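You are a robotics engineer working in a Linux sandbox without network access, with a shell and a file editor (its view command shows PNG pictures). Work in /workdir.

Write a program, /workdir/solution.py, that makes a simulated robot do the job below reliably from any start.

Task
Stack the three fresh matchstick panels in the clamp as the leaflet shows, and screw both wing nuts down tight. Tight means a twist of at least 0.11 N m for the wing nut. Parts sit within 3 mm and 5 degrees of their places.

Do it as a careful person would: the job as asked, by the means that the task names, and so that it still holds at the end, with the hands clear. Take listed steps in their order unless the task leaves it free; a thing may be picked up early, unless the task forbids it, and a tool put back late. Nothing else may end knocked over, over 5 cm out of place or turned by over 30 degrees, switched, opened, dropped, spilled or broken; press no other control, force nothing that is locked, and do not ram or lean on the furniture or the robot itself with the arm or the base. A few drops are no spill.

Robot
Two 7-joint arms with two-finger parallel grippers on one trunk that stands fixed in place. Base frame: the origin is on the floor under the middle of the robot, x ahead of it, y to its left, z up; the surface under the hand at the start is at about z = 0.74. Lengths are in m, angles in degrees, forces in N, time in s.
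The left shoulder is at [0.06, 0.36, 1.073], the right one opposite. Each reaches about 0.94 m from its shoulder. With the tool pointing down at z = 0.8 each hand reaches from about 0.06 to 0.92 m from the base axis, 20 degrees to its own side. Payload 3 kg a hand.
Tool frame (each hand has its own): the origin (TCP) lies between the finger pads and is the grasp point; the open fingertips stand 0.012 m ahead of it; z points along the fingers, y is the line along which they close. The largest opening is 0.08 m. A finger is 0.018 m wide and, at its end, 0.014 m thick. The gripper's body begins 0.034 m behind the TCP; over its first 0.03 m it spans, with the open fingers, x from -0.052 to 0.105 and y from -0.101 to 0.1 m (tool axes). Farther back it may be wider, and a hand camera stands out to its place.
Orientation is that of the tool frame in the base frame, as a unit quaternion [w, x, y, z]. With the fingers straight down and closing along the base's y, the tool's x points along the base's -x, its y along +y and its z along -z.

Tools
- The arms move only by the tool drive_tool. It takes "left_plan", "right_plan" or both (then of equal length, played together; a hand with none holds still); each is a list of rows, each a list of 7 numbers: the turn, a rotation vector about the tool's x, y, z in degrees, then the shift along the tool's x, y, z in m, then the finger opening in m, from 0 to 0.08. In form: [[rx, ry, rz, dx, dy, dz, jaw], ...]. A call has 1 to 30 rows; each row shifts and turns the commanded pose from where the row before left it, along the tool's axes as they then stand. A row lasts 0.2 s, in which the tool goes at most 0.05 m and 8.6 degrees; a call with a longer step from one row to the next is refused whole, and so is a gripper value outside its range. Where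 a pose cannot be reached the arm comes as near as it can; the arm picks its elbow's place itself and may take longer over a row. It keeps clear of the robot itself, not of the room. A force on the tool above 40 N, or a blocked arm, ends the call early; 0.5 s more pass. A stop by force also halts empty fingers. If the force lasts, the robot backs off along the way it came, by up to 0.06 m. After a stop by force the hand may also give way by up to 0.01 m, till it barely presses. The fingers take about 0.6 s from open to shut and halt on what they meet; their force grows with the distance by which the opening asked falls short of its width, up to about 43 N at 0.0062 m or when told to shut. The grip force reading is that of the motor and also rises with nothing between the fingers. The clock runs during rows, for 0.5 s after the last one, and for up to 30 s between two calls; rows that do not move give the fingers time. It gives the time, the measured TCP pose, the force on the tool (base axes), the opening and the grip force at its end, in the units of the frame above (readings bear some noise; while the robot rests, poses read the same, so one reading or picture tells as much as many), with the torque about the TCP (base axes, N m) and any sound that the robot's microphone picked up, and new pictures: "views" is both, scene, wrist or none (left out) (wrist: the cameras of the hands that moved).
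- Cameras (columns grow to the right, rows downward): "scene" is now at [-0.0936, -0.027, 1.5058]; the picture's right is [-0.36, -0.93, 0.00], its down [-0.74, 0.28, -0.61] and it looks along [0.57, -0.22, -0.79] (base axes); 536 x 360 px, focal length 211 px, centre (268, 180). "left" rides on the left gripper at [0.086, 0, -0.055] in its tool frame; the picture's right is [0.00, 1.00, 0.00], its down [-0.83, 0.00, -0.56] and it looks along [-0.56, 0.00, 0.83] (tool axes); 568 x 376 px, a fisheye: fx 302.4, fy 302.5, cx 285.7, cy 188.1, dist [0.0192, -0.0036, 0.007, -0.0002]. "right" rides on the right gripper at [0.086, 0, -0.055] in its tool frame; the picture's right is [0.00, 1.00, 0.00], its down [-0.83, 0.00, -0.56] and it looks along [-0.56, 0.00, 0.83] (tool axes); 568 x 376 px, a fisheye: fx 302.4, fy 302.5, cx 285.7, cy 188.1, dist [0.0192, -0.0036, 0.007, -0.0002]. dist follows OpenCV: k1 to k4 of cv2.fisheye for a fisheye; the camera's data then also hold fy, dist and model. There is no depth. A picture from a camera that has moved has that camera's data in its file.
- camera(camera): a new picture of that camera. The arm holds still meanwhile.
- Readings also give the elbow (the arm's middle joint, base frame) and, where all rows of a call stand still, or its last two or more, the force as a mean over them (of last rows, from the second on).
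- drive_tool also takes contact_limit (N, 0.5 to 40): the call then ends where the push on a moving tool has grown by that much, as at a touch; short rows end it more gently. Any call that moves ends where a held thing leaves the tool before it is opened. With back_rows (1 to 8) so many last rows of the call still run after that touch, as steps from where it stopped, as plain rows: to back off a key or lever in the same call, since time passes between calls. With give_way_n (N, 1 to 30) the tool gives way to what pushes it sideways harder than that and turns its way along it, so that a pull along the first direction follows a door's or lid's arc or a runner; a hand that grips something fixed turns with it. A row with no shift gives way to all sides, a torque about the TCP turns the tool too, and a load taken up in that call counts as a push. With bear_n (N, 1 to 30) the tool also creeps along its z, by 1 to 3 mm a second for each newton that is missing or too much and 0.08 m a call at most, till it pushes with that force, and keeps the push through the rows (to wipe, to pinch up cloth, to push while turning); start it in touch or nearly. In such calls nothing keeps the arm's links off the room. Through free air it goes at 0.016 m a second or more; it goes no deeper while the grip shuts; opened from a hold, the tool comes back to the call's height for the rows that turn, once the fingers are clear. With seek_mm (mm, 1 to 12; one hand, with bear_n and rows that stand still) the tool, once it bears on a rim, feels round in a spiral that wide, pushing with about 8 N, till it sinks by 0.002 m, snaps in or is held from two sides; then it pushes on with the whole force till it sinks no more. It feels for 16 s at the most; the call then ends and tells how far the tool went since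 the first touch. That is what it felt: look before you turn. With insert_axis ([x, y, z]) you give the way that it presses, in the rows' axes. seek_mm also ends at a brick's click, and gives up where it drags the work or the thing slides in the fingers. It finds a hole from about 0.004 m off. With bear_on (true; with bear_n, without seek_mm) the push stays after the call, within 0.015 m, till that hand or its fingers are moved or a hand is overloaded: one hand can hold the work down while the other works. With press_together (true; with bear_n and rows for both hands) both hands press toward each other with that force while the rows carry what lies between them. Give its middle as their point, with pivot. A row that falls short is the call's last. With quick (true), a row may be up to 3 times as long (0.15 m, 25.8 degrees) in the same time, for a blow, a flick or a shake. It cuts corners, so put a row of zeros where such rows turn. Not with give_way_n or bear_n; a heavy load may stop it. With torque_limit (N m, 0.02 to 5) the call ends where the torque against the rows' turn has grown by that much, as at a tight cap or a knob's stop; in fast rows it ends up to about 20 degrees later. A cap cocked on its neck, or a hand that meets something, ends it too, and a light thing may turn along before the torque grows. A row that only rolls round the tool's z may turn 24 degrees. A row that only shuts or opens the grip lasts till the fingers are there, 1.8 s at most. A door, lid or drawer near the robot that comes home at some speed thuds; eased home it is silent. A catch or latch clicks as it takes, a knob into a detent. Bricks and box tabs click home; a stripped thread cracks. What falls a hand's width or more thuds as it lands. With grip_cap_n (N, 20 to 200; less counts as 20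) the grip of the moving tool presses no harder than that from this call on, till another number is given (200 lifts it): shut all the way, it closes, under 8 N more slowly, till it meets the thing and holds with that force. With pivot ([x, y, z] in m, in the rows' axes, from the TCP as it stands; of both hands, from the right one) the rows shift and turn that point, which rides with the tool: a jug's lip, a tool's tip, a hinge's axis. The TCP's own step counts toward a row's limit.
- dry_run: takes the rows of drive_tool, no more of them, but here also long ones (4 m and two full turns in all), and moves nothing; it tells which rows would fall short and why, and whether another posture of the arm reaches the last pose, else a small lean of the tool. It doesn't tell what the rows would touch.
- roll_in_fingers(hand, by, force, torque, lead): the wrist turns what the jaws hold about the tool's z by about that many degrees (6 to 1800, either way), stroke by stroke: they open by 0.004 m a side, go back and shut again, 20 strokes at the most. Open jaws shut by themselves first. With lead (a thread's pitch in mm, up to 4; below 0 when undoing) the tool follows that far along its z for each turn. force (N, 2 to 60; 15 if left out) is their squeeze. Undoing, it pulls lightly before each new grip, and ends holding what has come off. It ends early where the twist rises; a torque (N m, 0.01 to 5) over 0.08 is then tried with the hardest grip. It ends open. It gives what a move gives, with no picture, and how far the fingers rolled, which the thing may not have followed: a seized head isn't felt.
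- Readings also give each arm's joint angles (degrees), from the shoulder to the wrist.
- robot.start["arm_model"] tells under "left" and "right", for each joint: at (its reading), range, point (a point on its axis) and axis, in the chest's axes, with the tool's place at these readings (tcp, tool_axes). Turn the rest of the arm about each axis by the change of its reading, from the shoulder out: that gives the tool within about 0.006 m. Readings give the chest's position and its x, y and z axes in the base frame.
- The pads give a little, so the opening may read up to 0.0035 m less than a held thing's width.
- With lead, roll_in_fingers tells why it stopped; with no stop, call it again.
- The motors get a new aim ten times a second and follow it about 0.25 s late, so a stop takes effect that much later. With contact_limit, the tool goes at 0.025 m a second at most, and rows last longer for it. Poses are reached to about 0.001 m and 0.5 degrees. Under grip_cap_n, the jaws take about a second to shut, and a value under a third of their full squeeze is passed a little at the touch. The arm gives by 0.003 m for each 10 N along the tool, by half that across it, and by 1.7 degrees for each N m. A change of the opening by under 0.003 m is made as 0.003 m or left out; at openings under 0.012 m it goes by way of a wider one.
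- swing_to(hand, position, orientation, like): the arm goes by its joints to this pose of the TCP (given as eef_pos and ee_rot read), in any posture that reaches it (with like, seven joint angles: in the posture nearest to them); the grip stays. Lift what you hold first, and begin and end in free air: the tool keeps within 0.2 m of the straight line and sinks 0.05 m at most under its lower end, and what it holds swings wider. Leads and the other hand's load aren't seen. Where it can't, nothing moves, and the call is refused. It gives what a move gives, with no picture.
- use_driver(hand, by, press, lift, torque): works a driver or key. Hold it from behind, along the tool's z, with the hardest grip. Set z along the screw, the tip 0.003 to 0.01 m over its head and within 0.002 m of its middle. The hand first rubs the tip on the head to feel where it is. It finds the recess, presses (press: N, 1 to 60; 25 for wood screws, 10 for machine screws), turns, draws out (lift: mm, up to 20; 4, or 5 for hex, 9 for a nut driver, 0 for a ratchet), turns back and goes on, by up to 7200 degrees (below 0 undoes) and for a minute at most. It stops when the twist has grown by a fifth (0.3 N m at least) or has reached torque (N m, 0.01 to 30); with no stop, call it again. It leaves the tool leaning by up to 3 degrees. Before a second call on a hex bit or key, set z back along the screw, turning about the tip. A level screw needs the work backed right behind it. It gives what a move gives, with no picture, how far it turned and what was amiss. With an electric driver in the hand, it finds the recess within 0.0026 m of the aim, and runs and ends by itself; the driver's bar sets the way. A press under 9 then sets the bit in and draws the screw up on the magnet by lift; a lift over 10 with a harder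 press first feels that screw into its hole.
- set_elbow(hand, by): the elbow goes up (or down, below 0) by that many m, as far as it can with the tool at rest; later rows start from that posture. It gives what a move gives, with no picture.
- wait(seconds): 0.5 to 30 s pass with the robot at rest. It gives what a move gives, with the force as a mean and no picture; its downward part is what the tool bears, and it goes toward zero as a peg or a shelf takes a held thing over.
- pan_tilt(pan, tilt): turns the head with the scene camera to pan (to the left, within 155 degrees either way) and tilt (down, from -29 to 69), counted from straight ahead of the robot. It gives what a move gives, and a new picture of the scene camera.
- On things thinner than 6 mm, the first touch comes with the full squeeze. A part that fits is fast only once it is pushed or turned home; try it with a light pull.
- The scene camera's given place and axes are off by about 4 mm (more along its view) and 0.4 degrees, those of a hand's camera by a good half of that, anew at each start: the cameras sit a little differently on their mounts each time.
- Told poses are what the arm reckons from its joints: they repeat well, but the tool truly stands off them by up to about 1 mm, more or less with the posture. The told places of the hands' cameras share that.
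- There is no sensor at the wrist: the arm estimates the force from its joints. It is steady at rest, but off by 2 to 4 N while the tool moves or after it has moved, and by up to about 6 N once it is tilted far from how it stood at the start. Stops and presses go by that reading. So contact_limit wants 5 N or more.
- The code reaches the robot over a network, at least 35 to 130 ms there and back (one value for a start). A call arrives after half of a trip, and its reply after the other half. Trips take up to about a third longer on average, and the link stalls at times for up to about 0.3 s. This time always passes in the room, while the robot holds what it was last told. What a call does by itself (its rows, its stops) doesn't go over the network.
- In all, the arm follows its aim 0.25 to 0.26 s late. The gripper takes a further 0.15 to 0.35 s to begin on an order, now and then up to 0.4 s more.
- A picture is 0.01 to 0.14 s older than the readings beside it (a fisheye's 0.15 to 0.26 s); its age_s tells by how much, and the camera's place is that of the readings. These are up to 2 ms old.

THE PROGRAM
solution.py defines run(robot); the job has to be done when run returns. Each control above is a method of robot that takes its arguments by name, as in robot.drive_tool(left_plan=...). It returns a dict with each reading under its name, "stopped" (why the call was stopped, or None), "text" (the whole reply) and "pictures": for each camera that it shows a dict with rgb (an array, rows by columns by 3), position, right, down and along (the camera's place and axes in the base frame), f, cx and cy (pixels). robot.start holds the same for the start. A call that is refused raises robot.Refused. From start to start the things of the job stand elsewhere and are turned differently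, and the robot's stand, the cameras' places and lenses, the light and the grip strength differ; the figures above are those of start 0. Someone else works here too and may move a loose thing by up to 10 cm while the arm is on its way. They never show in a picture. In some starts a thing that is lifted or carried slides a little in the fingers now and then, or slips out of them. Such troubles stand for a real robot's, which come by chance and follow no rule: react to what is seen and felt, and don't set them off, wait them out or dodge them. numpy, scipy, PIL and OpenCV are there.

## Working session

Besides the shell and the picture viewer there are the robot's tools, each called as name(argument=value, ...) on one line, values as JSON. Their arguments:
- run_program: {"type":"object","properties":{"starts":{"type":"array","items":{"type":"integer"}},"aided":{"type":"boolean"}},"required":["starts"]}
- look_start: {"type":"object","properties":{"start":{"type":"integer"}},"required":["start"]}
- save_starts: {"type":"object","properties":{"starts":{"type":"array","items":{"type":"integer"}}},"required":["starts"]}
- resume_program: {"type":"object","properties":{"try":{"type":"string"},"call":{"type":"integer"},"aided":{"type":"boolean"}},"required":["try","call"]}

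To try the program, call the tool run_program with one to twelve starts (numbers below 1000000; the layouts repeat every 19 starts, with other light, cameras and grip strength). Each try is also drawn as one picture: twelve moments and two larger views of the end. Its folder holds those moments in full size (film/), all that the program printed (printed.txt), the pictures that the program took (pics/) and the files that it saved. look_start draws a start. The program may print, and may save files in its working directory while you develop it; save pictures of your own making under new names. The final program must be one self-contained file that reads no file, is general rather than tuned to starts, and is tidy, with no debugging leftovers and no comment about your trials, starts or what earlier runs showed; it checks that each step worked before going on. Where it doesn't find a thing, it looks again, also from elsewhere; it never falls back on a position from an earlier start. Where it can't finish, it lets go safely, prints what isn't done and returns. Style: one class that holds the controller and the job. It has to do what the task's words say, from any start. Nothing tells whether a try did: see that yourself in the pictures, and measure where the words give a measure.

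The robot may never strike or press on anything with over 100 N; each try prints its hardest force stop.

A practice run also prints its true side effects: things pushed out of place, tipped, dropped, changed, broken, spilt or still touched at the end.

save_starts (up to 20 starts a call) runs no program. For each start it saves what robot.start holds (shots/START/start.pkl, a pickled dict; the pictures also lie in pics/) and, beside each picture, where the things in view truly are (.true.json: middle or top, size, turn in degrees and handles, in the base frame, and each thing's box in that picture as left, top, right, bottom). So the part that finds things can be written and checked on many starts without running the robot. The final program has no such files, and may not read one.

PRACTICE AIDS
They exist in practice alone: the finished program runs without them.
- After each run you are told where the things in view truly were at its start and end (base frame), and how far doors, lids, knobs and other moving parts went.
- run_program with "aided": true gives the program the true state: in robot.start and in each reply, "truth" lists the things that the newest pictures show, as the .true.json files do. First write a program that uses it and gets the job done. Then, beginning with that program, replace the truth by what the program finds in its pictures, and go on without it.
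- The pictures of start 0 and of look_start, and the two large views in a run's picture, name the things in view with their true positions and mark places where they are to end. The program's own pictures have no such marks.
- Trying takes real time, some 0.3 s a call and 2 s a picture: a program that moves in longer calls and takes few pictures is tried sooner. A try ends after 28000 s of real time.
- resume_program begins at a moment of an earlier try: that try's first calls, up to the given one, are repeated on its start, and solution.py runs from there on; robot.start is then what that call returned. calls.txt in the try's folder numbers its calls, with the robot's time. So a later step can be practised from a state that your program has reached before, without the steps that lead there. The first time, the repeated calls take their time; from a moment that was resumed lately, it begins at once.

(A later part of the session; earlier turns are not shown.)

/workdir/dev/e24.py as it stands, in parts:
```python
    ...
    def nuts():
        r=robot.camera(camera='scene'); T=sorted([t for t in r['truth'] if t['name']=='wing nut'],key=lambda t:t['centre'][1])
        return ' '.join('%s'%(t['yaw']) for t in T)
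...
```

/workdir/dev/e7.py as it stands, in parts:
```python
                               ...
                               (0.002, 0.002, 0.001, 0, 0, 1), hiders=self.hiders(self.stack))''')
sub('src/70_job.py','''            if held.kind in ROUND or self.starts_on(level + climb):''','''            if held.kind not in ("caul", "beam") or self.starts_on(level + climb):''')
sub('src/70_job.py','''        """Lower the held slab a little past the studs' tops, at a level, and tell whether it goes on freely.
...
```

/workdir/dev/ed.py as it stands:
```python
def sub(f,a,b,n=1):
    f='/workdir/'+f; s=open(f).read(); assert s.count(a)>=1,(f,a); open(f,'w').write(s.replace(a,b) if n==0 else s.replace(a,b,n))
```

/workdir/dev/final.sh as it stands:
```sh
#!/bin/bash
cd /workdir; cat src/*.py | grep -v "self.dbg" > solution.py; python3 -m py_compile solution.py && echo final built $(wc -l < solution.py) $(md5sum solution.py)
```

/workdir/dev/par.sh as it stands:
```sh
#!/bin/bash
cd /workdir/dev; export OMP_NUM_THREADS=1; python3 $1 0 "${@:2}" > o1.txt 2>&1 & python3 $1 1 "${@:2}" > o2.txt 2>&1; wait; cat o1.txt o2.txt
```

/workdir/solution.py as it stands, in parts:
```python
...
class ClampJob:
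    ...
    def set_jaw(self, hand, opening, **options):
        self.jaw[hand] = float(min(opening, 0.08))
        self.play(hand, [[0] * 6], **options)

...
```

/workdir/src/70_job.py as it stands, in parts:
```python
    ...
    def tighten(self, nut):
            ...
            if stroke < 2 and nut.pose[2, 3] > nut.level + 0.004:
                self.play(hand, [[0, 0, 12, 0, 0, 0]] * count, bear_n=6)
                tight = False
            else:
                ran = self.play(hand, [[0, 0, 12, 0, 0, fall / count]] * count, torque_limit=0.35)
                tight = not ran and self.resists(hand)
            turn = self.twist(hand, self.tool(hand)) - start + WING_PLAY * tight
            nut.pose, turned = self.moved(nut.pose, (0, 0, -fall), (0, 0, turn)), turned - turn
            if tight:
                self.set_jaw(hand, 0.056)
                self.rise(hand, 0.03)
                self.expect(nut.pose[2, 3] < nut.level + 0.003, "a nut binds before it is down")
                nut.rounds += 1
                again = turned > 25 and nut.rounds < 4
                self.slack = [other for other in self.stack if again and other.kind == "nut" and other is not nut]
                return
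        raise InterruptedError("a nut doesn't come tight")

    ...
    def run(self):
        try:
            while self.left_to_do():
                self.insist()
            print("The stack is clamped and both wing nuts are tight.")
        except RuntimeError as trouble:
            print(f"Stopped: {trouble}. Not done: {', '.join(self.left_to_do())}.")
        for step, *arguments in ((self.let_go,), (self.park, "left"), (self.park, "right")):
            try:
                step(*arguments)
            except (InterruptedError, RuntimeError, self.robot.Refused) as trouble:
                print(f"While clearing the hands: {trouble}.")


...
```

run_program(starts=[3002,3004,3005,3007,3009,3011,3012,3014,3015,3019,3020], aided=true)

```text
start 3002: the program ran to its end; ended at 1267 s after 713 calls; force stops 0; side effects: none; picture: runs/041_start3002/film.png
truly, at the start (base frame, m): fresh panel middle [0.614, 0.065, 0.766], turned -90.0 degrees; caul middle [0.534, -0.41, 0.767], turned -90.0 degrees; fresh panel middle [0.524, 0.065, 0.766], turned -90.0 degrees; caul middle [0.444, -0.41, 0.767], turned -90.0 degrees; fresh panel middle [0.434, 0.065, 0.766], turned -90.0 degrees; clamp beam middle [0.609, -0.5, 0.761], turned -89.0 degrees; collar middle [0.636, -0.229, 0.757], turned 120.0 degrees; collar middle [0.706, -0.312, 0.745], turned 169.0 degrees; wing nut middle [0.345, -0.172, 0.748], turned 90.0 degrees; wing nut middle [0.378, -0.234, 0.762], turned 47.0 degrees; clamp bed middle [0.539, -0.17, 0.803], turned -90.0 degrees; clamp kit board middle [0.524, -0.17, 0.751], turned -90.0 degrees; clamp kit leaflet middle [0.834, -0.187, 0.873], turned -84.0 degrees
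truly, at the end (base frame, m): fresh panel middle [0.539, -0.168, 0.791], turned -90.0 degrees; caul middle [0.54, -0.17, 0.8], turned 90.0 degrees; fresh panel middle [0.54, -0.169, 0.774], turned -91.0 degrees; caul middle [0.539, -0.17, 0.782], turned -90.0 degrees; fresh panel middle [0.539, -0.169, 0.808], turned -91.0 degrees; clamp beam middle [0.539, -0.17, 0.821], turned -91.0 degrees; collar middle [0.54, -0.098, 0.836], turned 52.0 degrees; collar middle [0.539, -0.241, 0.836], turned -143.0 degrees; wing nut middle [0.539, -0.098, 0.852], turned -176.0 degrees; wing nut middle [0.539, -0.242, 0.852], turned 6.0 degrees; rubbing cork middle [0.369, -0.732, 0.771], turned -90.0 degrees; burnisher middle [0.439, -0.732, 0.779], turned -90.0 degrees; stain bottle middle [0.514, -0.732, 0.778], turned -90.0 degrees; oil bottle middle [0.447, -0.812, 0.775], turned -90.0 degrees; wax tin middle [0.369, -0.812, 0.76], turned -90.0 degrees; wax brush middle [0.519, -0.812, 0.785], turned -90.0 degrees
Setback: the panel slipped in the fingers.
The stack is clamped and both wing nuts are tight.
calls 713 pics 113 real 1318

start 3004: the program ran to its end; ended at 994 s after 571 calls; force stops 0; side effects: none; picture: runs/041_start3004/film.png
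truly, at the start (base frame, m): fresh panel middle [0.664, 0.165, 0.766], turned -90.0 degrees; caul middle [0.584, -0.31, 0.767], turned -90.0 degrees; fresh panel middle [0.574, 0.165, 0.766], turned -90.0 degrees; caul middle [0.494, -0.31, 0.767], turned -90.0 degrees; fresh panel middle [0.484, 0.165, 0.766], turned -90.0 degrees; clamp beam middle [0.66, -0.303, 0.761], turned -81.0 degrees; collar middle [0.645, 0.263, 0.757], turned -15.0 degrees; collar middle [0.687, 0.053, 0.757], turned -180.0 degrees; wing nut middle [0.439, 0.131, 0.762], turned -94.0 degrees; wing nut middle [0.675, -0.098, 0.762], turned -151.0 degrees; clamp bed middle [0.589, -0.07, 0.803], turned -90.0 degrees; clamp kit board middle [0.574, -0.07, 0.751], turned -90.0 degrees
truly, at the end (base frame, m): fresh panel middle [0.589, -0.07, 0.808], turned -90.0 degrees; caul middle [0.588, -0.071, 0.8], turned -90.0 degrees; fresh panel middle [0.589, -0.071, 0.791], turned -90.0 degrees; caul middle [0.588, -0.071, 0.782], turned -90.0 degrees; fresh panel middle [0.59, -0.07, 0.774], turned -90.0 degrees; clamp beam middle [0.588, -0.071, 0.821], turned -90.0 degrees; collar middle [0.588, -0.142, 0.836], turned -45.0 degrees; collar middle [0.59, 0.002, 0.836], turned -150.0 degrees; wing nut middle [0.589, -0.142, 0.852], turned -147.0 degrees; wing nut middle [0.589, 0.002, 0.852], turned 5.0 degrees; rubbing cork middle [0.419, -0.632, 0.771], turned -90.0 degrees; burnisher middle [0.489, -0.632, 0.779], turned -90.0 degrees; wax tin middle [0.419, -0.712, 0.76], turned -90.0 degrees; oil bottle middle [0.497, -0.712, 0.775], turned -90.0 degrees; stain bottle middle [0.564, -0.632, 0.778], turned -90.0 degrees; wax brush middle [0.569, -0.712, 0.785], turned -90.0 degrees
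The stack is clamped and both wing nuts are tight.
calls 571 pics 78 real 1135

start 3005: the program ran to its end; ended at 1343 s after 729 calls; force stops 0; side effects: none; picture: runs/041_start3005/film.png
truly, at the start (base frame, m): fresh panel middle [0.564, 0.065, 0.766], turned -90.0 degrees; caul middle [0.484, -0.41, 0.767], turned -90.0 degrees; fresh panel middle [0.474, 0.065, 0.766], turned -90.0 degrees; caul middle [0.394, -0.41, 0.767], turned -90.0 degrees; fresh panel middle [0.384, 0.065, 0.766], turned -90.0 degrees; clamp beam middle [0.609, -0.502, 0.761], turned -173.0 degrees; collar middle [0.399, -0.218, 0.757], turned -88.0 degrees; collar middle [0.586, -0.119, 0.757], turned -67.0 degrees; wing nut middle [0.438, -0.035, 0.762], turned 130.0 degrees; wing nut middle [0.595, -0.04, 0.762], turned -31.0 degrees; clamp bed middle [0.489, -0.17, 0.803], turned -90.0 degrees; clamp kit board middle [0.474, -0.17, 0.751], turned -90.0 degrees; clamp kit leaflet middle [0.759, -0.1, 0.873], turned -92.0 degrees
truly, at the end (base frame, m): fresh panel middle [0.489, -0.169, 0.791], turned -90.0 degrees; caul middle [0.489, -0.169, 0.8], turned -90.0 degrees; fresh panel middle [0.489, -0.169, 0.774], turned -90.0 degrees; caul middle [0.49, -0.17, 0.782], turned -90.0 degrees; fresh panel middle [0.49, -0.169, 0.808], turned -90.0 degrees; clamp beam middle [0.49, -0.169, 0.821], turned -90.0 degrees; collar middle [0.489, -0.097, 0.836], turned -53.0 degrees; collar middle [0.489, -0.241, 0.836], turned -146.0 degrees; wing nut middle [0.489, -0.242, 0.852], turned -16.0 degrees; wing nut middle [0.49, -0.098, 0.852], turned 168.0 degrees; burnisher middle [0.389, -0.732, 0.779], turned -90.0 degrees; rubbing cork middle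 [0.319, -0.732, 0.771], turned -90.0 degrees; stain bottle middle [0.464, -0.732, 0.778], turned -90.0 degrees; wax brush middle [0.469, -0.812, 0.785], turned -90.0 degrees; oil bottle middle [0.397, -0.812, 0.775], turned -90.0 degrees; wax tin middle [0.319, -0.812, 0.76], turned -90.0 degrees
Setback: the caul slipped in the fingers.
Setback: the fingers missed the collar.
The stack is clamped and both wing nuts are tight.
calls 729 pics 123 real 1442

start 3007: the program ran to its end; ended at 1054 s after 556 calls; force stops 0; side effects: none; picture: runs/041_start3007/film.png
truly, at the start (base frame, m): fresh panel middle [0.564, 0.165, 0.766], turned -90.0 degrees; caul middle [0.484, -0.31, 0.767], turned -90.0 degrees; fresh panel middle [0.474, 0.165, 0.766], turned -90.0 degrees; caul middle [0.394, -0.31, 0.767], turned -90.0 degrees; fresh panel middle [0.384, 0.165, 0.766], turned -90.0 degrees; clamp beam middle [0.567, -0.396, 0.761], turned -75.0 degrees; collar middle [0.577, 0.053, 0.757], turned 157.0 degrees; collar middle [0.367, -0.017, 0.757], turned 69.0 degrees; wing nut middle [0.329, 0.105, 0.762], turned 60.0 degrees; wing nut middle [0.347, -0.103, 0.762], turned 106.0 degrees; clamp kit leaflet middle [0.789, -0.06, 0.873], turned -103.0 degrees; clamp bed middle [0.489, -0.07, 0.803], turned -90.0 degrees; clamp kit board middle [0.474, -0.07, 0.751], turned -90.0 degrees
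truly, at the end (base frame, m): fresh panel middle [0.49, -0.07, 0.773], turned -90.0 degrees; caul middle [0.49, -0.07, 0.781], turned -90.0 degrees; fresh panel middle [0.49, -0.07, 0.79], turned -90.0 degrees; caul middle [0.49, -0.069, 0.799], turned -90.0 degrees; fresh panel middle [0.49, -0.069, 0.807], turned -90.0 degrees; clamp beam middle [0.49, -0.07, 0.82], turned -90.0 degrees; collar middle [0.489, -0.141, 0.834], turned 153.0 degrees; collar middle [0.49, 0.002, 0.834], turned 107.0 degrees; wing nut middle [0.489, -0.142, 0.85], turned 64.0 degrees; wing nut middle [0.489, 0.002, 0.85], turned 85.0 degrees; burnisher middle [0.389, -0.632, 0.779], turned -90.0 degrees; rubbing cork middle [0.319, -0.632, 0.771], turned -90.0 degrees; stain bottle middle [0.464, -0.632, 0.778], turned -90.0 degrees; wax brush middle [0.469, -0.712, 0.785], turned -90.0 degrees; oil bottle middle [0.397, -0.712, 0.775], turned -90.0 degrees; wax tin middle [0.319, -0.712, 0.76], turned -90.0 degrees
The stack is clamped and both wing nuts are tight.
calls 556 pics 78 real 1174

start 3009: the program ran to its end; ended at 993 s after 557 calls; force stops 0; side effects: none; picture: runs/041_start3009/film.png
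truly, at the start (base frame, m): fresh panel middle [0.664, 0.165, 0.766], turned -90.0 degrees; caul middle [0.584, -0.31, 0.767], turned -90.0 degrees; fresh panel middle [0.574, 0.165, 0.766], turned -90.0 degrees; caul middle [0.494, -0.31, 0.767], turned -90.0 degrees; fresh panel middle [0.484, 0.165, 0.766], turned -90.0 degrees; clamp beam middle [0.674, -0.31, 0.761], turned -90.0 degrees; collar middle [0.404, 0.206, 0.745], turned -158.0 degrees; collar middle [0.678, 0.016, 0.757], turned 33.0 degrees; wing nut middle [0.683, -0.039, 0.762], turned -155.0 degrees; wing nut middle [0.499, -0.028, 0.762], turned 161.0 degrees; clamp bed middle [0.589, -0.07, 0.803], turned -90.0 degrees; clamp kit board middle [0.574, -0.07, 0.751], turned -90.0 degrees; clamp kit leaflet middle [0.867, -0.008, 0.873], turned -85.0 degrees
truly, at the end (base frame, m): fresh panel middle [0.588, -0.069, 0.808], turned -90.0 degrees; caul middle [0.589, -0.07, 0.8], turned -90.0 degrees; fresh panel middle [0.59, -0.069, 0.774], turned -91.0 degrees; caul middle [0.589, -0.07, 0.782], turned -91.0 degrees; fresh panel middle [0.588, -0.069, 0.791], turned -90.0 degrees; clamp beam middle [0.588, -0.071, 0.821], turned -90.0 degrees; collar middle [0.589, 0.002, 0.836], turned 123.0 degrees; collar middle [0.588, -0.142, 0.836], turned 80.0 degrees; wing nut middle [0.589, 0.002, 0.852], turned -3.0 degrees; wing nut middle [0.589, -0.142, 0.852], turned -163.0 degrees; rubbing cork middle [0.419, -0.632, 0.771], turned -90.0 degrees; burnisher middle [0.489, -0.632, 0.779], turned -90.0 degrees; wax tin middle [0.419, -0.712, 0.76], turned -90.0 degrees; oil bottle middle [0.497, -0.712, 0.775], turned -90.0 degrees; stain bottle middle [0.564, -0.632, 0.778], turned -90.0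 degrees; wax brush middle [0.569, -0.712, 0.785], turned -90.0 degrees
The stack is clamped and both wing nuts are tight.
calls 557 pics 78 real 1128

start 3011: the program ran to its end; ended at 1413 s after 781 calls; force stops 0; side effects: none; picture: runs/041_start3011/film.png
truly, at the start (base frame, m): fresh panel middle [0.564, 0.065, 0.766], turned -90.0 degrees; caul middle [0.484, -0.41, 0.767], turned -90.0 degrees; fresh panel middle [0.474, 0.065, 0.766], turned -90.0 degrees; caul middle [0.394, -0.41, 0.767], turned -90.0 degrees; fresh panel middle [0.384, 0.065, 0.766], turned -90.0 degrees; clamp beam middle [0.582, -0.11, 0.761], turned 93.0 degrees; collar middle [0.341, -0.283, 0.757], turned 25.0 degrees; collar middle [0.428, -0.026, 0.757], turned -84.0 degrees; wing nut middle [0.305, -0.169, 0.748], turned 70.0 degrees; wing nut middle [0.554, -0.315, 0.762], turned -85.0 degrees; clamp bed middle [0.489, -0.17, 0.803], turned -90.0 degrees; clamp kit board middle [0.474, -0.17, 0.751], turned -90.0 degrees; clamp kit leaflet middle [0.776, -0.095, 0.873], turned -101.0 degrees
truly, at the end (base frame, m): fresh panel middle [0.489, -0.171, 0.773], turned -90.0 degrees; caul middle [0.489, -0.17, 0.799], turned -91.0 degrees; fresh panel middle [0.489, -0.169, 0.79], turned -90.0 degrees; caul middle [0.488, -0.171, 0.782], turned -90.0 degrees; fresh panel middle [0.489, -0.172, 0.808], turned -91.0 degrees; clamp beam middle [0.489, -0.171, 0.82], turned 89.0 degrees; collar middle [0.489, -0.099, 0.835], turned 42.0 degrees; collar middle [0.488, -0.241, 0.835], turned -88.0 degrees; wing nut middle [0.489, -0.242, 0.851], turned -53.0 degrees; wing nut middle [0.489, -0.098, 0.851], turned 10.0 degrees; burnisher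 middle [0.389, -0.732, 0.779], turned -90.0 degrees; rubbing cork middle [0.319, -0.732, 0.771], turned -90.0 degrees; stain bottle middle [0.464, -0.732, 0.778], turned -90.0 degrees; wax brush middle [0.469, -0.812, 0.785], turned -90.0 degrees; oil bottle middle [0.397, -0.812, 0.775], turned -90.0 degrees; wax tin middle [0.319, -0.812, 0.76], turned -90.0 degrees
Setback: the fingers missed the nut.
Setback: the fingers missed the nut.
Setback: the caul slipped in the fingers.
The stack is clamped and both wing nuts are tight.
calls 781 pics 125 real 1465

start 3012: the program ran to its end; ended at 1014 s after 579 calls; force stops 0; side effects: none; picture: runs/041_start3012/film.png
truly, at the start (base frame, m): fresh panel middle [0.564, 0.115, 0.766], turned -90.0 degrees; caul middle [0.484, -0.36, 0.767], turned -90.0 degrees; fresh panel middle [0.474, 0.115, 0.766], turned -90.0 degrees; caul middle [0.394, -0.36, 0.767], turned -90.0 degrees; fresh panel middle [0.384, 0.115, 0.766], turned -90.0 degrees; clamp beam middle [0.574, -0.36, 0.761], turned -90.0 degrees; collar middle [0.584, -0.053, 0.757], turned 64.0 degrees; collar middle [0.328, -0.053, 0.757], turned 142.0 degrees; wing nut middle [0.594, -0.239, 0.762], turned 41.0 degrees; wing nut middle [0.294, -0.209, 0.748], turned 84.0 degrees; clamp bed middle [0.489, -0.12, 0.803], turned -90.0 degrees; clamp kit leaflet middle [0.788, -0.1, 0.873], turned -96.0 degrees; clamp kit board middle [0.474, -0.12, 0.751], turned -90.0 degrees
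truly, at the end (base frame, m): fresh panel middle [0.489, -0.119, 0.773], turned -90.0 degrees; caul middle [0.489, -0.121, 0.782], turned -90.0 degrees; fresh panel middle [0.489, -0.121, 0.808], turned -91.0 degrees; caul middle [0.489, -0.119, 0.799], turned -90.0 degrees; fresh panel middle [0.489, -0.12, 0.79], turned -90.0 degrees; clamp beam middle [0.489, -0.12, 0.82], turned -90.0 degrees; collar middle [0.489, -0.048, 0.835], turned -21.0 degrees; collar middle [0.488, -0.192, 0.835], turned 113.0 degrees; wing nut middle [0.489, -0.192, 0.851], turned 173.0 degrees; wing nut middle [0.489, -0.048, 0.851], turned -10.0 degrees; burnisher middle [0.389, -0.682, 0.779], turned -90.0 degrees; rubbing cork middle [0.319, -0.682, 0.771], turned -90.0 degrees; stain bottle middle [0.464, -0.682, 0.778], turned -90.0 degrees; wax brush middle [0.469, -0.762, 0.785], turned -90.0 degrees; oil bottle middle [0.397, -0.762, 0.775], turned -90.0 degrees; wax tin middle [0.319, -0.762, 0.76], turned -90.0 degrees
The stack is clamped and both wing nuts are tight.
calls 579 pics 81 real 1153

start 3014: the program ran to its end; ended at 977 s after 554 calls; force stops 0; side effects: none; picture: runs/041_start3014/film.png
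truly, at the start (base frame, m): fresh panel middle [0.614, 0.065, 0.766], turned -90.0 degrees; caul middle [0.534, -0.41, 0.767], turned -90.0 degrees; fresh panel middle [0.524, 0.065, 0.766], turned -90.0 degrees; caul middle [0.444, -0.41, 0.767], turned -90.0 degrees; fresh panel middle [0.434, 0.065, 0.766], turned -90.0 degrees; clamp beam middle [0.605, -0.466, 0.761], turned 93.0 degrees; collar middle [0.654, -0.178, 0.757], turned -99.0 degrees; collar middle [0.355, -0.344, 0.745], turned 3.0 degrees; wing nut middle [0.359, -0.104, 0.753], turned -151.0 degrees; wing nut middle [0.38, -0.281, 0.762], turned -174.0 degrees; clamp bed middle [0.539, -0.17, 0.803], turned -90.0 degrees; clamp kit board middle [0.524, -0.17, 0.751], turned -90.0 degrees; clamp kit leaflet middle [0.827, -0.185, 0.873], turned -83.0 degrees
truly, at the end (base frame, m): fresh panel middle [0.54, -0.17, 0.791], turned -90.0 degrees; caul middle [0.539, -0.169, 0.8], turned -90.0 degrees; fresh panel middle [0.54, -0.17, 0.808], turned -90.0 degrees; caul middle [0.539, -0.17, 0.782], turned -91.0 degrees; fresh panel middle [0.539, -0.17, 0.774], turned -91.0 degrees; clamp beam middle [0.539, -0.17, 0.821], turned 90.0 degrees; collar middle [0.539, -0.242, 0.836], turned 172.0 degrees; collar middle [0.54, -0.099, 0.836], turned 82.0 degrees; wing nut middle [0.539, -0.098, 0.852], turned 176.0 degrees; wing nut middle [0.539, -0.242, 0.852], turned -176.0 degrees; rubbing cork middle [0.369, -0.732, 0.771], turned -90.0 degrees; burnisher middle [0.439, -0.732, 0.779], turned -90.0 degrees; stain bottle middle [0.514, -0.732, 0.778], turned -90.0 degrees; oil bottle middle [0.447, -0.812, 0.775], turned -90.0 degrees; wax tin middle [0.369, -0.812, 0.76], turned -90.0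 degrees; wax brush middle [0.519, -0.812, 0.785], turned -90.0 degrees
The stack is clamped and both wing nuts are tight.
calls 554 pics 78 real 1083

start 3015: the program ran to its end; ended at 1014 s after 554 calls; force stops 0; side effects: none; picture: runs/041_start3015/film.png
truly, at the start (base frame, m): fresh panel middle [0.664, 0.165, 0.766], turned -90.0 degrees; caul middle [0.584, -0.31, 0.767], turned -90.0 degrees; fresh panel middle [0.574, 0.165, 0.766], turned -90.0 degrees; caul middle [0.494, -0.31, 0.767], turned -90.0 degrees; fresh panel middle [0.484, 0.165, 0.766], turned -90.0 degrees; clamp beam middle [0.674, -0.31, 0.761], turned -90.0 degrees; collar middle [0.747, 0.215, 0.745], turned -74.0 degrees; collar middle [0.437, -0.26, 0.757], turned 133.0 degrees; wing nut middle [0.494, -0.016, 0.762], turned -3.0 degrees; wing nut middle [0.438, -0.214, 0.762], turned -4.0 degrees; clamp bed middle [0.589, -0.07, 0.803], turned -90.0 degrees; clamp kit board middle [0.574, -0.07, 0.751], turned -90.0 degrees; clamp kit leaflet middle [0.877, -0.06, 0.873], turned -91.0 degrees
truly, at the end (base frame, m): fresh panel middle [0.59, -0.069, 0.791], turned -91.0 degrees; caul middle [0.59, -0.069, 0.8], turned -90.0 degrees; fresh panel middle [0.589, -0.07, 0.774], turned -91.0 degrees; caul middle [0.59, -0.069, 0.782], turned -90.0 degrees; fresh panel middle [0.59, -0.069, 0.808], turned -90.0 degrees; clamp beam middle [0.59, -0.07, 0.821], turned -90.0 degrees; collar middle [0.588, -0.142, 0.836], turned -157.0 degrees; collar middle [0.59, 0.002, 0.836], turned 170.0 degrees; wing nut middle [0.589, -0.142, 0.852], turned -9.0 degrees; wing nut middle [0.589, 0.002, 0.852], turned -19.0 degrees; rubbing cork middle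 [0.419, -0.632, 0.771], turned -90.0 degrees; burnisher middle [0.489, -0.632, 0.779], turned -90.0 degrees; wax tin middle [0.419, -0.712, 0.76], turned -90.0 degrees; oil bottle middle [0.497, -0.712, 0.775], turned -90.0 degrees; stain bottle middle [0.564, -0.632, 0.778], turned -90.0 degrees; wax brush middle [0.569, -0.712, 0.785], turned -90.0 degrees
The stack is clamped and both wing nuts are tight.
calls 554 pics 78 real 1110

start 3019: the program ran to its end; ended at 998 s after 581 calls; force stops 0; side effects: none; picture: runs/041_start3019/film.png
truly, at the start (base frame, m): fresh panel middle [0.564, 0.015, 0.766], turned -90.0 degrees; caul middle [0.484, -0.46, 0.767], turned -90.0 degrees; fresh panel middle [0.474, 0.015, 0.766], turned -90.0 degrees; caul middle [0.394, -0.46, 0.767], turned -90.0 degrees; fresh panel middle [0.384, 0.015, 0.766], turned -90.0 degrees; clamp beam middle [0.597, -0.463, 0.761], turned -105.0 degrees; collar middle [0.568, -0.324, 0.757], turned -18.0 degrees; collar middle [0.312, -0.325, 0.745], turned 168.0 degrees; wing nut middle [0.352, -0.211, 0.762], turned 38.0 degrees; wing nut middle [0.394, -0.121, 0.762], turned 59.0 degrees; clamp kit leaflet middle [0.772, -0.237, 0.873], turned -94.0 degrees; clamp bed middle [0.489, -0.22, 0.803], turned -90.0 degrees; clamp kit board middle [0.474, -0.22, 0.751], turned -90.0 degrees
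truly, at the end (base frame, m): fresh panel middle [0.49, -0.22, 0.774], turned -90.0 degrees; caul middle [0.49, -0.221, 0.8], turned -90.0 degrees; fresh panel middle [0.489, -0.221, 0.808], turned -91.0 degrees; caul middle [0.489, -0.22, 0.782], turned -90.0 degrees; fresh panel middle [0.49, -0.221, 0.791], turned -91.0 degrees; clamp beam middle [0.489, -0.22, 0.821], turned -91.0 degrees; collar middle [0.489, -0.147, 0.836], turned -70.0 degrees; collar middle [0.489, -0.292, 0.836], turned -110.0 degrees; wing nut middle [0.489, -0.292, 0.852], turned -24.0 degrees; wing nut middle [0.49, -0.148, 0.852], turned 151.0 degrees; burnisher middle [0.389, -0.782, 0.779], turned -90.0 degrees; rubbing cork middle [0.319, -0.782, 0.771], turned -90.0 degrees; stain bottle middle [0.464, -0.782, 0.778], turned -90.0 degrees; wax brush middle [0.469, -0.862, 0.785], turned -90.0 degrees; oil bottle middle [0.397, -0.862, 0.775], turned -90.0 degrees; wax tin middle [0.319, -0.862, 0.76], turned -90.0 degrees
The stack is clamped and both wing nuts are tight.
calls 581 pics 81 real 1081

start 3020: the program ran to its end; ended at 1022 s after 583 calls; force stops 0; side effects: none; picture: runs/041_start3020/film.png
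truly, at the start (base frame, m): fresh panel middle [0.564, 0.215, 0.766], turned -90.0 degrees; caul middle [0.484, -0.26, 0.767], turned -90.0 degrees; fresh panel middle [0.474, 0.215, 0.766], turned -90.0 degrees; caul middle [0.394, -0.26, 0.767], turned -90.0 degrees; fresh panel middle [0.384, 0.215, 0.766], turned -90.0 degrees; clamp beam middle [0.598, 0.002, 0.761], turned 80.0 degrees; collar middle [0.353, 0.022, 0.757], turned -42.0 degrees; collar middle [0.401, -0.055, 0.757], turned 90.0 degrees; wing nut middle [0.562, -0.227, 0.762], turned -111.0 degrees; wing nut middle [0.546, -0.327, 0.762], turned -131.0 degrees; clamp kit leaflet middle [0.78, 0.011, 0.873], turned -85.0 degrees; clamp bed middle [0.489, -0.02, 0.803], turned -90.0 degrees; clamp kit board middle [0.474, -0.02, 0.751], turned -90.0 degrees
truly, at the end (base frame, m): fresh panel middle [0.489, -0.02, 0.773], turned -90.0 degrees; caul middle [0.489, -0.02, 0.782], turned -90.0 degrees; fresh panel middle [0.489, -0.021, 0.808], turned -90.0 degrees; caul middle [0.489, -0.019, 0.799], turned -90.0 degrees; fresh panel middle [0.489, -0.019, 0.79], turned -91.0 degrees; clamp beam middle [0.489, -0.021, 0.82], turned -90.0 degrees; collar middle [0.489, -0.092, 0.835], turned -67.0 degrees; collar middle [0.489, 0.051, 0.835], turned 162.0 degrees; wing nut middle [0.489, -0.092, 0.851], turned -16.0 degrees; wing nut middle [0.489, 0.052, 0.851], turned 1.0 degrees; burnisher middle [0.389, -0.582, 0.779], turned -90.0 degrees; rubbing cork middle [0.319, -0.582, 0.771], turned -90.0 degrees; wax brush middle [0.469, -0.662, 0.785], turned -90.0 degrees; stain bottle middle [0.464, -0.582, 0.778], turned -90.0 degrees; oil bottle middle [0.397, -0.662, 0.775], turned -90.0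 degrees; wax tin middle [0.319, -0.662, 0.76], turned -90.0 degrees
The stack is clamped and both wing nuts are tight.
calls 583 pics 81 real 1126
```

```bash
cd /workdir && for d in runs/041_*; do echo "## $d"; grep -E "FAIL|level False|sink short|shove|resists" $d/notes.txt | cut -c1-100 | tr '\n' ';' | cut -c1-900; echo; done
```

```text
## runs/041_start3002
[89] FAIL the panel slipped in the fingers share 0.52;[502] level False tilt 10.3 share 0.67 collar (541 -240 835) y13.5 t10 err [ 3.4  3.  -0.1] y-21.5 t;[530] sink short 8.9 at 862.5;[592] resists False 5 steps z 856.9 w 16.8 0.24;[604] resists True 7 steps z 856.9 w 17.5 0.43;[630] sink short 8.6 at 862.2;[690] resists True 3 steps z 856.1 w 17.4 0.41;[707] resists True 3 steps z 856.3 w 17.4 0.44;

## runs/041_start3004
[369] sink short 14.7 at 868.6;[433] resists False 6 steps z 857.5 w 17.5 0.37;[444] resists True 6 steps z 857.6 w 17.9 0.47;[473] sink short 9.3 at 866.5;[535] resists False 5 steps z 856.8 w 17.5 0.31;[546] resists True 6 steps z 857.3 w 17.9 0.47;[565] resists True 2 steps z 858.0 w 19.0 0.66;

## runs/041_start3005
[62] sink short 13.0 at 776.5;[151] FAIL the caul slipped in the fingers share 0.98;[289] level False tilt 2.5 share 0.90 caul (489 -170 853) y89.8 t3 err [ 0.3  0.1 -0.3] y-0.2 trueti;[445] FAIL the fingers missed the collar share 1.00;[505] sink short 26.5 at 872.0;[508] level False tilt 8.0 share 0.61 collar (490 -241 834) y-68.0 t8 err [ 1.   1.2 -0.9] y77.0 tru;[537] sink short 15.2 at 867.9;[600] resists False 5 steps z 855.2 w 17.1 0.27;[613] resists True 8 steps z 855.3 w 17.8 0.46;[639] sink short 15.7 at 868.8;[704] resists True 3 steps z 857.0 w 17.8 0.65;[723] resists True 5 steps z 856.8 w 18.2 0.62;

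## runs/041_start3007
[366] sink short 8.8 at 862.4;[435] resists True 2 steps z 856.0 w 18.4 0.97;[465] sink short 8.7 at 862.3;[533] resists True 2 steps z 855.7 w 18.4 0.97;[550] resists True 2 steps z 857.0 w 18.0 1.01;

## runs/041_start3009
[358] sink short 14.2 at 867.8;[426] resists False 10 steps z 857.0 w 17.5 0.37;[436] resists True 5 steps z 856.8 w 17.5 0.49;[462] sink short 14.4 at 871.7;[505] resists False 5 steps z 857.6 w 16.4 0.14;[534] resists True 4 steps z 854.8 w 17.5 0.46;[551] resists True 3 steps z 857.4 w 18.3 0.65;

## runs/041_start3011
[66] FAIL the fingers missed the nut share 0.82;[126] FAIL the fingers missed the nut share 0.81;[218] FAIL the caul slipped in the fingers share 0.95;[325] sink short 6.3 at 803.3;[568] sink short 8.7 at 862.3;[636] resists True 2 steps z 856.1 w 17.5 0.68;[689] sink short 9.1 at 864.9;[758] resists True 2 steps z 855.7 w 17.7 0.75;[775] resists True 2 steps z 856.4 w 18.6 0.92;

## runs/041_start3012
[388] sink short 15.0 at 868.0;[456] resists True 2 steps z 855.3 w 17.6 0.86;[482] sink short 8.3 at 861.7;[550] resists False 5 steps z 856.5 w 16.3 0.2;[557] resists True 2 steps z 855.0 w 17.9 1.01;[573] resists True 2 steps z 856.0 w 18.9 1.1;

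## runs/041_start3014
[362] sink short 9.4 at 865.6;[382] resists False 5 steps z 860.4 w 17.3 -0.04;[434] resists False 6 steps z 856.7 w 17.5 0.3;[444] resists True 5 steps z 855.8 w 17.7 0.5;[470] sink short 14.0 at 866.9;[531] resists True 4 steps z 855.4 w 17.3 0.57;[548] resists True 3 steps z 856.9 w 17.5 0.47;

## runs/041_start3015
[367] sink short 9.0 at 862.1;[431] resists True 2 steps z 855.7 w 17.8 0.54;[457] sink short 9.8 at 862.6;[518] resists False 5 steps z 857.4 w 17.0 0.09;[530] resists True 7 steps z 856.8 w 17.7 0.41;[548] resists True 3 steps z 857.0 w 17.9 0.66;

## runs/041_start3019
[377] sink short 9.1 at 862.7;[445] resists False 5 steps z 856.3 w 17.5 0.29;[456] resists False 6 steps z 855.3 w 17.8 0.35;[467] resists True 6 steps z 855.1 w 18.1 0.49;[493] sink short 9.2 at 862.0;[558] resists True 3 steps z 857.0 w 17.5 0.43;[575] resists True 3 steps z 856.1 w 17.5 0.53;

## runs/041_start3020
[396] sink short 8.9 at 862.4;[464] resists True 2 steps z 856.2 w 19.2 1.04;[490] sink short 13.6 at 867.1;[560] resists True 2 steps z 855.9 w 17.6 0.53;[577] resists True 2 steps z 856.5 w 19.2 0.9;
```

```bash
cd /workdir && cut -c1-220 runs/041_start3011/notes.txt | head -40; echo; grep -n -B6 -A4 "missed the collar" runs/041_start3005/notes.txt | cut -c1-260
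```

```text
[0] == putting on a panel t 0.0 real 0
[45] stock bea(581 -110 762 y93 t1), cau(394 -409 767 y90 t0), cau(485 -409 767 y90 t0), pan(382 65 766 y-90 t0), pan(562 65 766 y-90 t0), pan(473 65 766 y-90 t0), nut(304 -169 749 y-111 t88), nut(554 -314 762 y-85 t0), 
[59] examined r nut (305 -169 749) y-110.0 t92 err [-0.4 -0.3  1. ] y0.0 truetilt 90 score 0.79
[60] grip r cost 14.9 w40 open62 pitch92 lean0 twist-104 z752.5
[66] FAIL the fingers missed the nut share 0.82
[106] stock bea(582 -109 761 y93 t0), cau(484 -409 767 y90 t0), cau(394 -410 767 y90 t0), pan(384 65 766 y-90 t0), pan(564 65 766 y-90 t0), pan(474 65 766 y-90 t0), nut(554 -315 762 y96 t0), nut(306 -184 749 y100 t88), c
[118] examined r nut (306 -184 749) y98.8 t92 err [-0.3  0.1  1. ] y-0.2 truetilt 90 score 0.79
[119] grip r cost 12.1 w40 open62 pitch92 lean0 twist-72 z752.5
[126] FAIL the fingers missed the nut share 0.81
[167] stock bea(582 -109 761 y93 t0), cau(484 -409 767 y90 t0), cau(394 -410 767 y90 t0), pan(383 65 766 y-90 t0), pan(473 65 766 y-90 t0), pan(564 65 766 y-90 t0), nut(554 -314 762 y-85 t0), nut(315 -172 750 y70 t0), co
[176] examined l panel (562 65 766) y-90.1 t0 err [-1.7  0.1 -0.2] y-0.1 truetilt 0 score 0.96
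[177] grip l cost 0.5 w42 open64 pitch0 lean0 twist-15 z775.5
[191]  held [-0.2 -0.7 -0.7] [0 0 0] 0.71 e[-0.7 -1.3 -1.1] held [0.  0.  2.5] [0 1 0] 0.77 e[ 0.  -1.7 -0.4] bed [ 0.5 -0.1  0. ] -0.29 0.82
[199] level True tilt 0.5 share 0.11 panel (488 -171 779) y-90.3 t0 err [-1.3 -0.2  0.9] y-0.3 truetilt 0
[201] == putting on a caul t 402.5 real 440
[209] examined r caul (394 -410 767) y90.0 t0 err [-0.1  0.2  0. ] y0.0 truetilt 0 score 1.00
[210] grip r cost 0.0 w42 open64 pitch0 lean0 twist56 z775.5
[218] FAIL the caul slipped in the fingers share 0.95
[218]  bed [0. 0. 0.] 0.00 0.95
[259] stock bea(582 -110 761 y93 t0), cau(484 -409 767 y90 t0), cau(394 -412 767 y88 t0), pan(383 65 766 y-90 t0), pan(473 65 766 y-90 t0), nut(315 -172 750 y70 t0), nut(554 -315 762 y96 t0), col(428 -26 758 y-169 t0), c
[266] examined r caul (394 -412 767) y88.5 t0 err [0.1 0.2 0. ] y0.5 truetilt 0 score 0.99
[267] grip r cost 0.0 w42 open64 pitch0 lean0 twist54 z775.5
[280]  held [-0.2 -0.1  0.2] [0 0 0] 0.91 e[-0.7 -0.6  0.3] held [0.1 0.1 0.3] [0 0 0] 0.95 e[-0.6  0.2  0.1] bed [1.1 0.4 0. ] 0.22 0.68
[290] level True tilt 0.2 share 0.90 caul (489 -170 855) y90.0 t0 err [0.1 0.3 0.1] y0.0 truetilt 0
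[293] level True tilt 0.2 share 0.95 caul (489 -170 851) y90.0 t0 err [-0.2  0.2 -0.3] y-0.0 truetilt 0
[296] level True tilt 0.2 share 0.88 caul (488 -170 783) y90.0 t0 err [ 0.5  0.1 -0.3] y-0.0 truetilt 0
[298] == putting on a panel t 572.2 real 579
[306] examined l panel (472 65 766) y-90.0 t0 err [-1.6 -0.  -0.2] y-0.0 truetilt 0 score 0.95
[307] grip l cost 0.0 w42 open64 pitch0 lean0 twist-11 z775.5
[321]  held [ 0.3 -0.9 -0.6] [1 0 0] 0.80 e[-0.2 -1.6 -1. ] held [-0.4  0.2 -0.4] [-1  0  0] 0.76 e[-0.  -1.6 -1.5] bed [-1.3 -0.6  0. ] -0.09 0.63
[325] sink short 6.3 at 803.3
[332]  held [ 0.8 -0.3  1.5] [-1  1  0] 0.70 e[ 0.8 -2.2 -1.5] held [-0.7  0.1  1.1] [ 1 -1  0] 0.74 e[-0.  -1.3 -1. ] bed [0. 0. 0.] -0.18 0.67
[351] level True tilt 1.1 share 0.29 panel (488 -171 792) y-90.2 t1 err [-1.2  0.4 17.7] y-0.2 truetilt 0
[353] == putting on a caul t 655.3 real 647
[362] examined r caul (484 -410 767) y90.0 t0 err [-0.2  0.5  0. ] y0.0 truetilt 0 score 1.00
[363] grip r cost 0.0 w42 open64 pitch0 lean0 twist53 z775.5
[376]  held [-0.4 -0.2  0.3] [0 0 0] 0.92 e[-1.2 -0.6  0.4] held [-0.1  0.  -0.1] [0 0 0] 0.92 e[-0.2 -0.2  0.2] bed [1.2 0.8 0. ] 0.17 0.67
[390] level True tilt 0.4 share 0.85 caul (489 -170 855) y90.1 t0 err [0.1 0.4 0.2] y0.1 truetilt 0
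[393] level True tilt 0.4 share 0.88 caul (489 -170 850) y90.1 t0 err [0.1 0.3 0.2] y0.1 truetilt 0
[396] level True tilt 0.1 share 0.80 caul (489 -169 800) y90.1 t0 err [ 0.2  0.3 -0.3] y0.1 truetilt 0

51-[409] grip r cost 3.0 w22 open44 pitch0 lean0 twist-26 z766.5
52-[422]  held [-1.1  0.1 -0.3] [0 0 0] 0.95 e[-0.7 -0.6 -0.2] held [ 0.4  0.1 -0. ] [0 0 0] 0.99 e[-0.2  0.2  0.2] bed [0.1 0.3 0. ] 0.07 0.87
53-[427] level True tilt 0.6 share 0.84 collar (489 -98 835) y-42.9 t1 err [0.7 0.2 0.2] y10.1 truetilt 0
54-[429] == putting on a collar t 739.7 real 750
55-[436] examined r collar (586 -119 758) y-3.4 t0 err [0.4 0.  0.5] y63.6 truetilt 0 score 1.00
56-[439] grip l cost 5.6 w22 open32 pitch0 lean10 twist-51 z769.5
57:[445] FAIL the fingers missed the collar share 1.00
58-[482] stock nut(595 -40 762 y149 t0), nut(438 -35 762 y130 t0), col(573 -184 758 y46 t0)
59-[488] examined r collar (573 -184 758) y3.7 t0 err [ 0.5 -0.7  0.5] y69.7 truetilt 0 score 1.00
60-[489] grip r cost 8.6 w22 open32 pitch0 lean10 twist90 z769.5
61-[502]  held [ 0.8  0.5 -0.4] [ -8  -2 -26] 0.98 e[ 0.6  0.2 -1.2] held [-0.7 -0.5  0.2] [0 0 0] 0.98 e[-0.4 -0.1 -0.3] bed [-0.2  0.2  0. ] -0.15 0.81
```

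```bash
cd /workdir && grep -E "^(43[6-9]|44[0-7]) |lower" runs/041_start3005/log.txt | grep -A12 "^436" | cut -c1-250; echo; grep -E "^(6[0-8]|12[0-8]) " runs/041_start3011/log.txt | cut -c1-250; grep -n -i -E "moved|someone|disturb" runs/041_start3005/*.txt | head -3; ls runs/041_start3005 | grep -v pkl
```

```text
436 camera 93
437 r 18 {} [0.381, -0.5801, 1.061] F [-0.2, 0.3, -0.4] T [0.04, -0.06, -0.19] w 0.0801 j [-19 -28 -15 -39] 754.0  
438 swing_to right [-32.4, -27.5, -2.1, 148.0, -1.0, 59.4, -44.1] [-0.0031, -0.3239, 1.3911] 755.1 None
439 dry_run every row is in reach
440 l 1 {} [0.3799, 0.5801, 1.0598] F [-2.2, -0.6, -2.0] T [-0.09, -0.24, -0.08] w 0.0318 j [-32 -27  -3 -44] 756.4  
441 l 26 {} [0.5842, -0.1175, 0.842] F [-1.7, 0.2, 0.6] T [0.04, -0.08, 0.16] w 0.0318 j [ 24  43  20 -84] 762.2  
442 wait 93
443 camera 94
      lower; last share 1.00
444 l 21 {'contact_limit': 8} [0.5849, -0.1171, 0.7702] F [-1.1, 1.1, -0.4] T [-0.25, -0.16, -0.03] w 0.0318 j [ 26  51  17 -82] 768.1  
445 l 1 {'grip_cap_n': 20} [0.5849, -0.1172, 0.7703] F [-1.1, 1.2, -0.4] T [-0.26, -0.16, -0.02] w 0.0 j [ 26  51  17 -82] 770.7  
446 l 12 {} [0.5846, -0.1176, 0.949] F [-0.3, 2.1, -1.5] T [-0.23, -0.01, -0.21] w 0.0 j [ 21  33  25 -86] 773.7  
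447 l 1 {} [0.5846, -0.1178, 0.9501] F [-0.4, 2.1, -0.9] T [-0.2, -0.1, -0.23] w 0.0801 j [ 21  33  25 -86] 775.1  

60 dry_run every row is in reach
61 r 1 {} [0.2985, -0.0984, 0.8849] F [-0.6, -0.4, -0.3] T [0.11, -0.06, 0.09] w 0.0621 j [ 46 -11   2  47] 132.7  
62 r 6 {} [0.2959, -0.1662, 0.8019] F [-1.2, 0.4, -0.2] T [-0.08, -0.04, 0.14] w 0.0621 j [39  3  1 59] 134.4  
63 wait 14
64 camera 15
65 r 16 {'contact_limit': 8} [0.2961, -0.1661, 0.7529] F [-1.2, -2.0, 0.0] T [0.27, -0.16, 0.17] w 0.0621 j [39 17  1 58] 139.4  
66 r 1 {'grip_cap_n': 20} [0.2961, -0.1662, 0.7531] F [-1.5, -1.6, 0.3] T [0.21, -0.17, 0.16] w 0.0092 j [39 17  1 58] 142.0  
67 r 1 {} [0.2961, -0.1661, 0.7531] F [-1.4, -1.7, 0.2] T [0.24, -0.17, 0.17] w 0.0191 j [39 17  1 58] 143.2  
68 r 14 {} [0.295, -0.1651, 0.9507] F [-0.2, -0.6, -1.9] T [0.0, 0.03, 0.03] w 0.0191 j [ 40 -34  -1  60] 146.6  
120 r 1 {} [0.3002, -0.2542, 0.8837] F [-1.5, -0.3, -1.2] T [0.02, -0.21, 0.03] w 0.0644 j [-30 -69  79 -24] 247.1  
121 r 6 {} [0.2991, -0.1852, 0.8019] F [-0.3, 0.7, 0.3] T [-0.05, -0.03, 0.13] w 0.0614 j [-36 -64 102 -28] 248.9  
122 set_elbow right [-71.3, -8.4, 121.7, 169.5, 49.8, 9.3, -7.3] [0.0979, -0.253, 1.3792] 251.0 None
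123 wait 28
124 camera 29
125 r 16 {'contact_limit': 8} [0.2991, -0.1851, 0.7536] F [-0.7, 0.1, -0.4] T [-0.11, -0.15, 0.05] w 0.0614 j [-84 -26 141 -39] 256.0  
126 r 1 {'grip_cap_n': 20} [0.2991, -0.1852, 0.7536] F [-0.7, 0.1, -0.3] T [-0.13, -0.15, 0.06] w 0.0216 j [-84 -26 141 -39] 257.7 stopped in row 1 (right hand): the held thing left the tool; the commanded pose is now the measured one 
127 r 1 {} [0.2991, -0.1853, 0.7536] F [-0.8, 0.2, -0.3] T [-0.13, -0.15, 0.05] w 0.0317 j [-84 -26 141 -39] 258.8  
128 r 14 {} [0.2987, -0.1853, 0.9498] F [-0.3, 0.9, -1.6] T [-0.15, -0.05, 0.01] w 0.0317 j [ -6 -49  51  -5] 262.4  
calls.txt
film
film.png
log.txt
notes.txt
pics
printed.txt
solution.py
```

```bash
cd /workdir && tail -n 22 runs/041_start3015/calls.txt | cut -c1-220; ls runs/041_start3015/film; ls runs/041_start3015/pics | tail -4
```

```text
533 970.6 s drive_tool
534 975.6 s drive_tool
535 976.8 s wait
536 976.9 s camera
537 979.2 s drive_tool
538 980.4 s wait
539 980.5 s camera
540 983.5 s drive_tool
541 989.6 s drive_tool
542 990.9 s set_elbow
543 994.3 s drive_tool
544 997.2 s drive_tool
545 998.8 s drive_tool
546 999.7 s drive_tool
547 1000.5 s drive_tool
548 1001.8 s drive_tool
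549 1003.0 s drive_tool
550 1004.3 s drive_tool
551 1005.5 s drive_tool
552 1007.2 s drive_tool
553 1012.4 s drive_tool
554 1013.5 s swing_to
00_0s.png
01_35s.png
02_63s.png
03_132s.png
04_187s.png
05_235s.png
06_331s.png
07_417s.png
08_573s.png
09_787s.png
10_875s.png
11_1014s.png
588_right.json
588_right.png
591_right.json
591_right.png
```

View /workdir/runs/041_start3011/film.png

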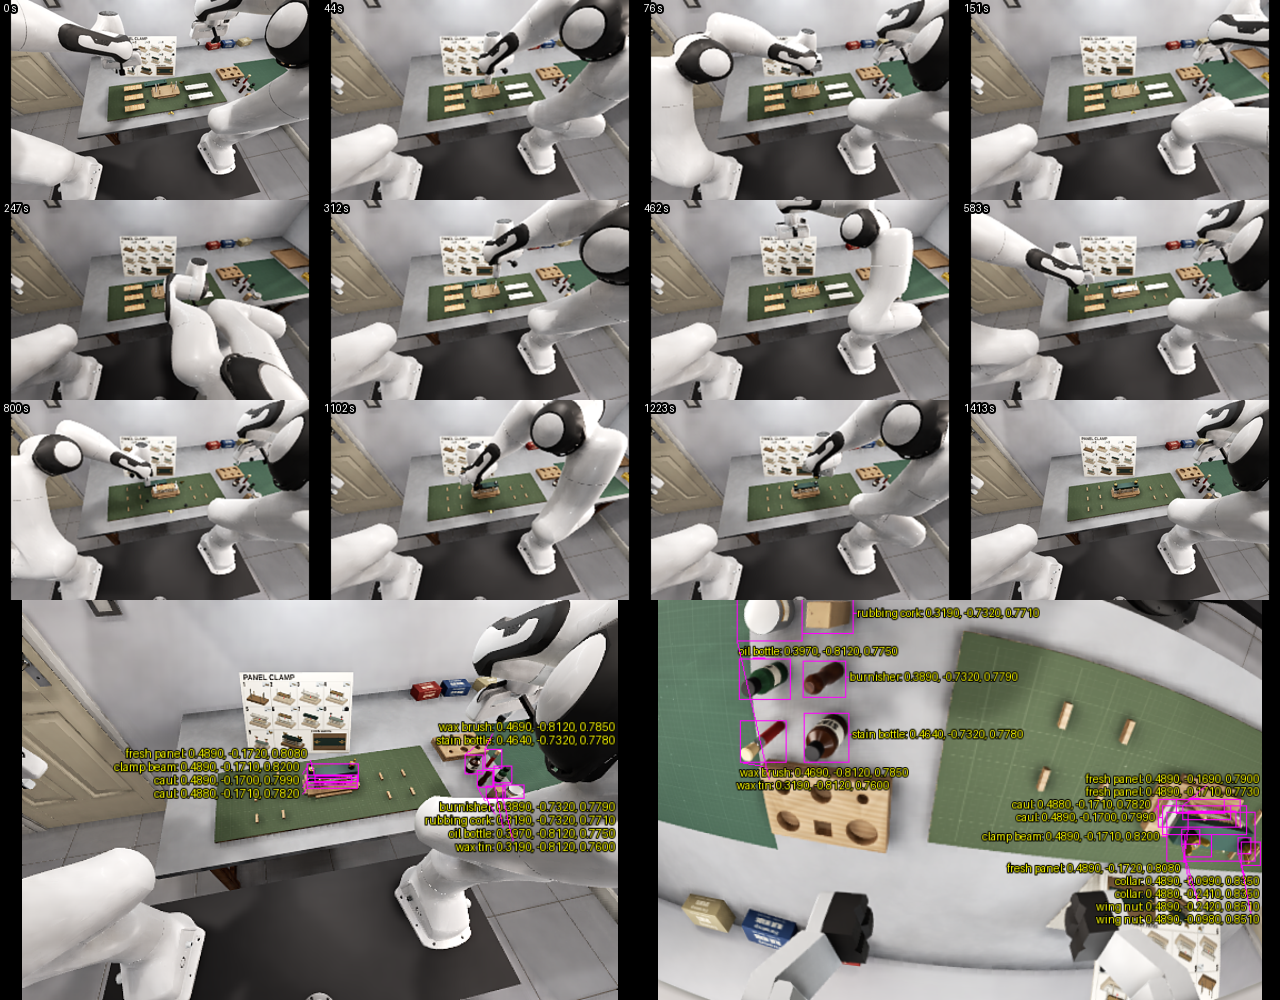

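```bash
cd /workdir && cat > /tmp/e.py <<'EOF'
import sys; sys.path.insert(0,'/workdir/dev')
from ed import sub
sub('src/70_job.py','''            if tight:
                self.set_jaw(hand, 0.056)
''','''            if tight:
                nut.torque = self.state[hand + "_torque"][2]
                self.set_jaw(hand, 0.056)
''')
sub('src/70_job.py','''            print("The stack is clamped and both wing nuts are tight.")
''','''            torques = " and ".join(f"{nut.torque:.2f}" for nut in self.stack[-2:])
            print(f"The stack is clamped, with {torques} N m on the wing nuts.")
''')
EOF
python3 /tmp/e.py && grep -n "slack" src/*.py | cut -c1-170; dev/final.sh; grep -n -E "open\(|pickle|dbg|truth|import " solution.py; python3 -m pyflakes solution.py 2>&1 | head; awk 'length>120' solution.py | wc -l
```

```text
src/00_head.py:77:        self.scenery, self.loose, self.stack, self.slack = [], [], [], []
src/70_job.py:101:        self.slack.append(nut)
src/70_job.py:109:            self.slack = [other for other in self.slack if other is not nut]
src/70_job.py:116:        A nut eases off while the other one is slack, so they are tried in turn till one of them hardly moves.
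src/70_job.py:141:                self.slack = [other for other in self.stack if again and other.kind == "nut" and other is not nut]
src/70_job.py:206:        if self.slack:
src/70_job.py:207:            self.tighten(self.slack[-1])
src/70_job.py:212:        return ["tightening a nut"] * len(self.slack) + [f"putting on a {kind}" for kind in ORDER[len(self.stack):]]
final built 1587 d266791b6961e229f59fff020709f5b6 solution.py
9:import itertools
10:from types import SimpleNamespace
12:import cv2
13:import numpy as np
14:from scipy.spatial import ConvexHull
15:from scipy.spatial.transform import Rotation
python3.13: No module named pyflakes
0
```

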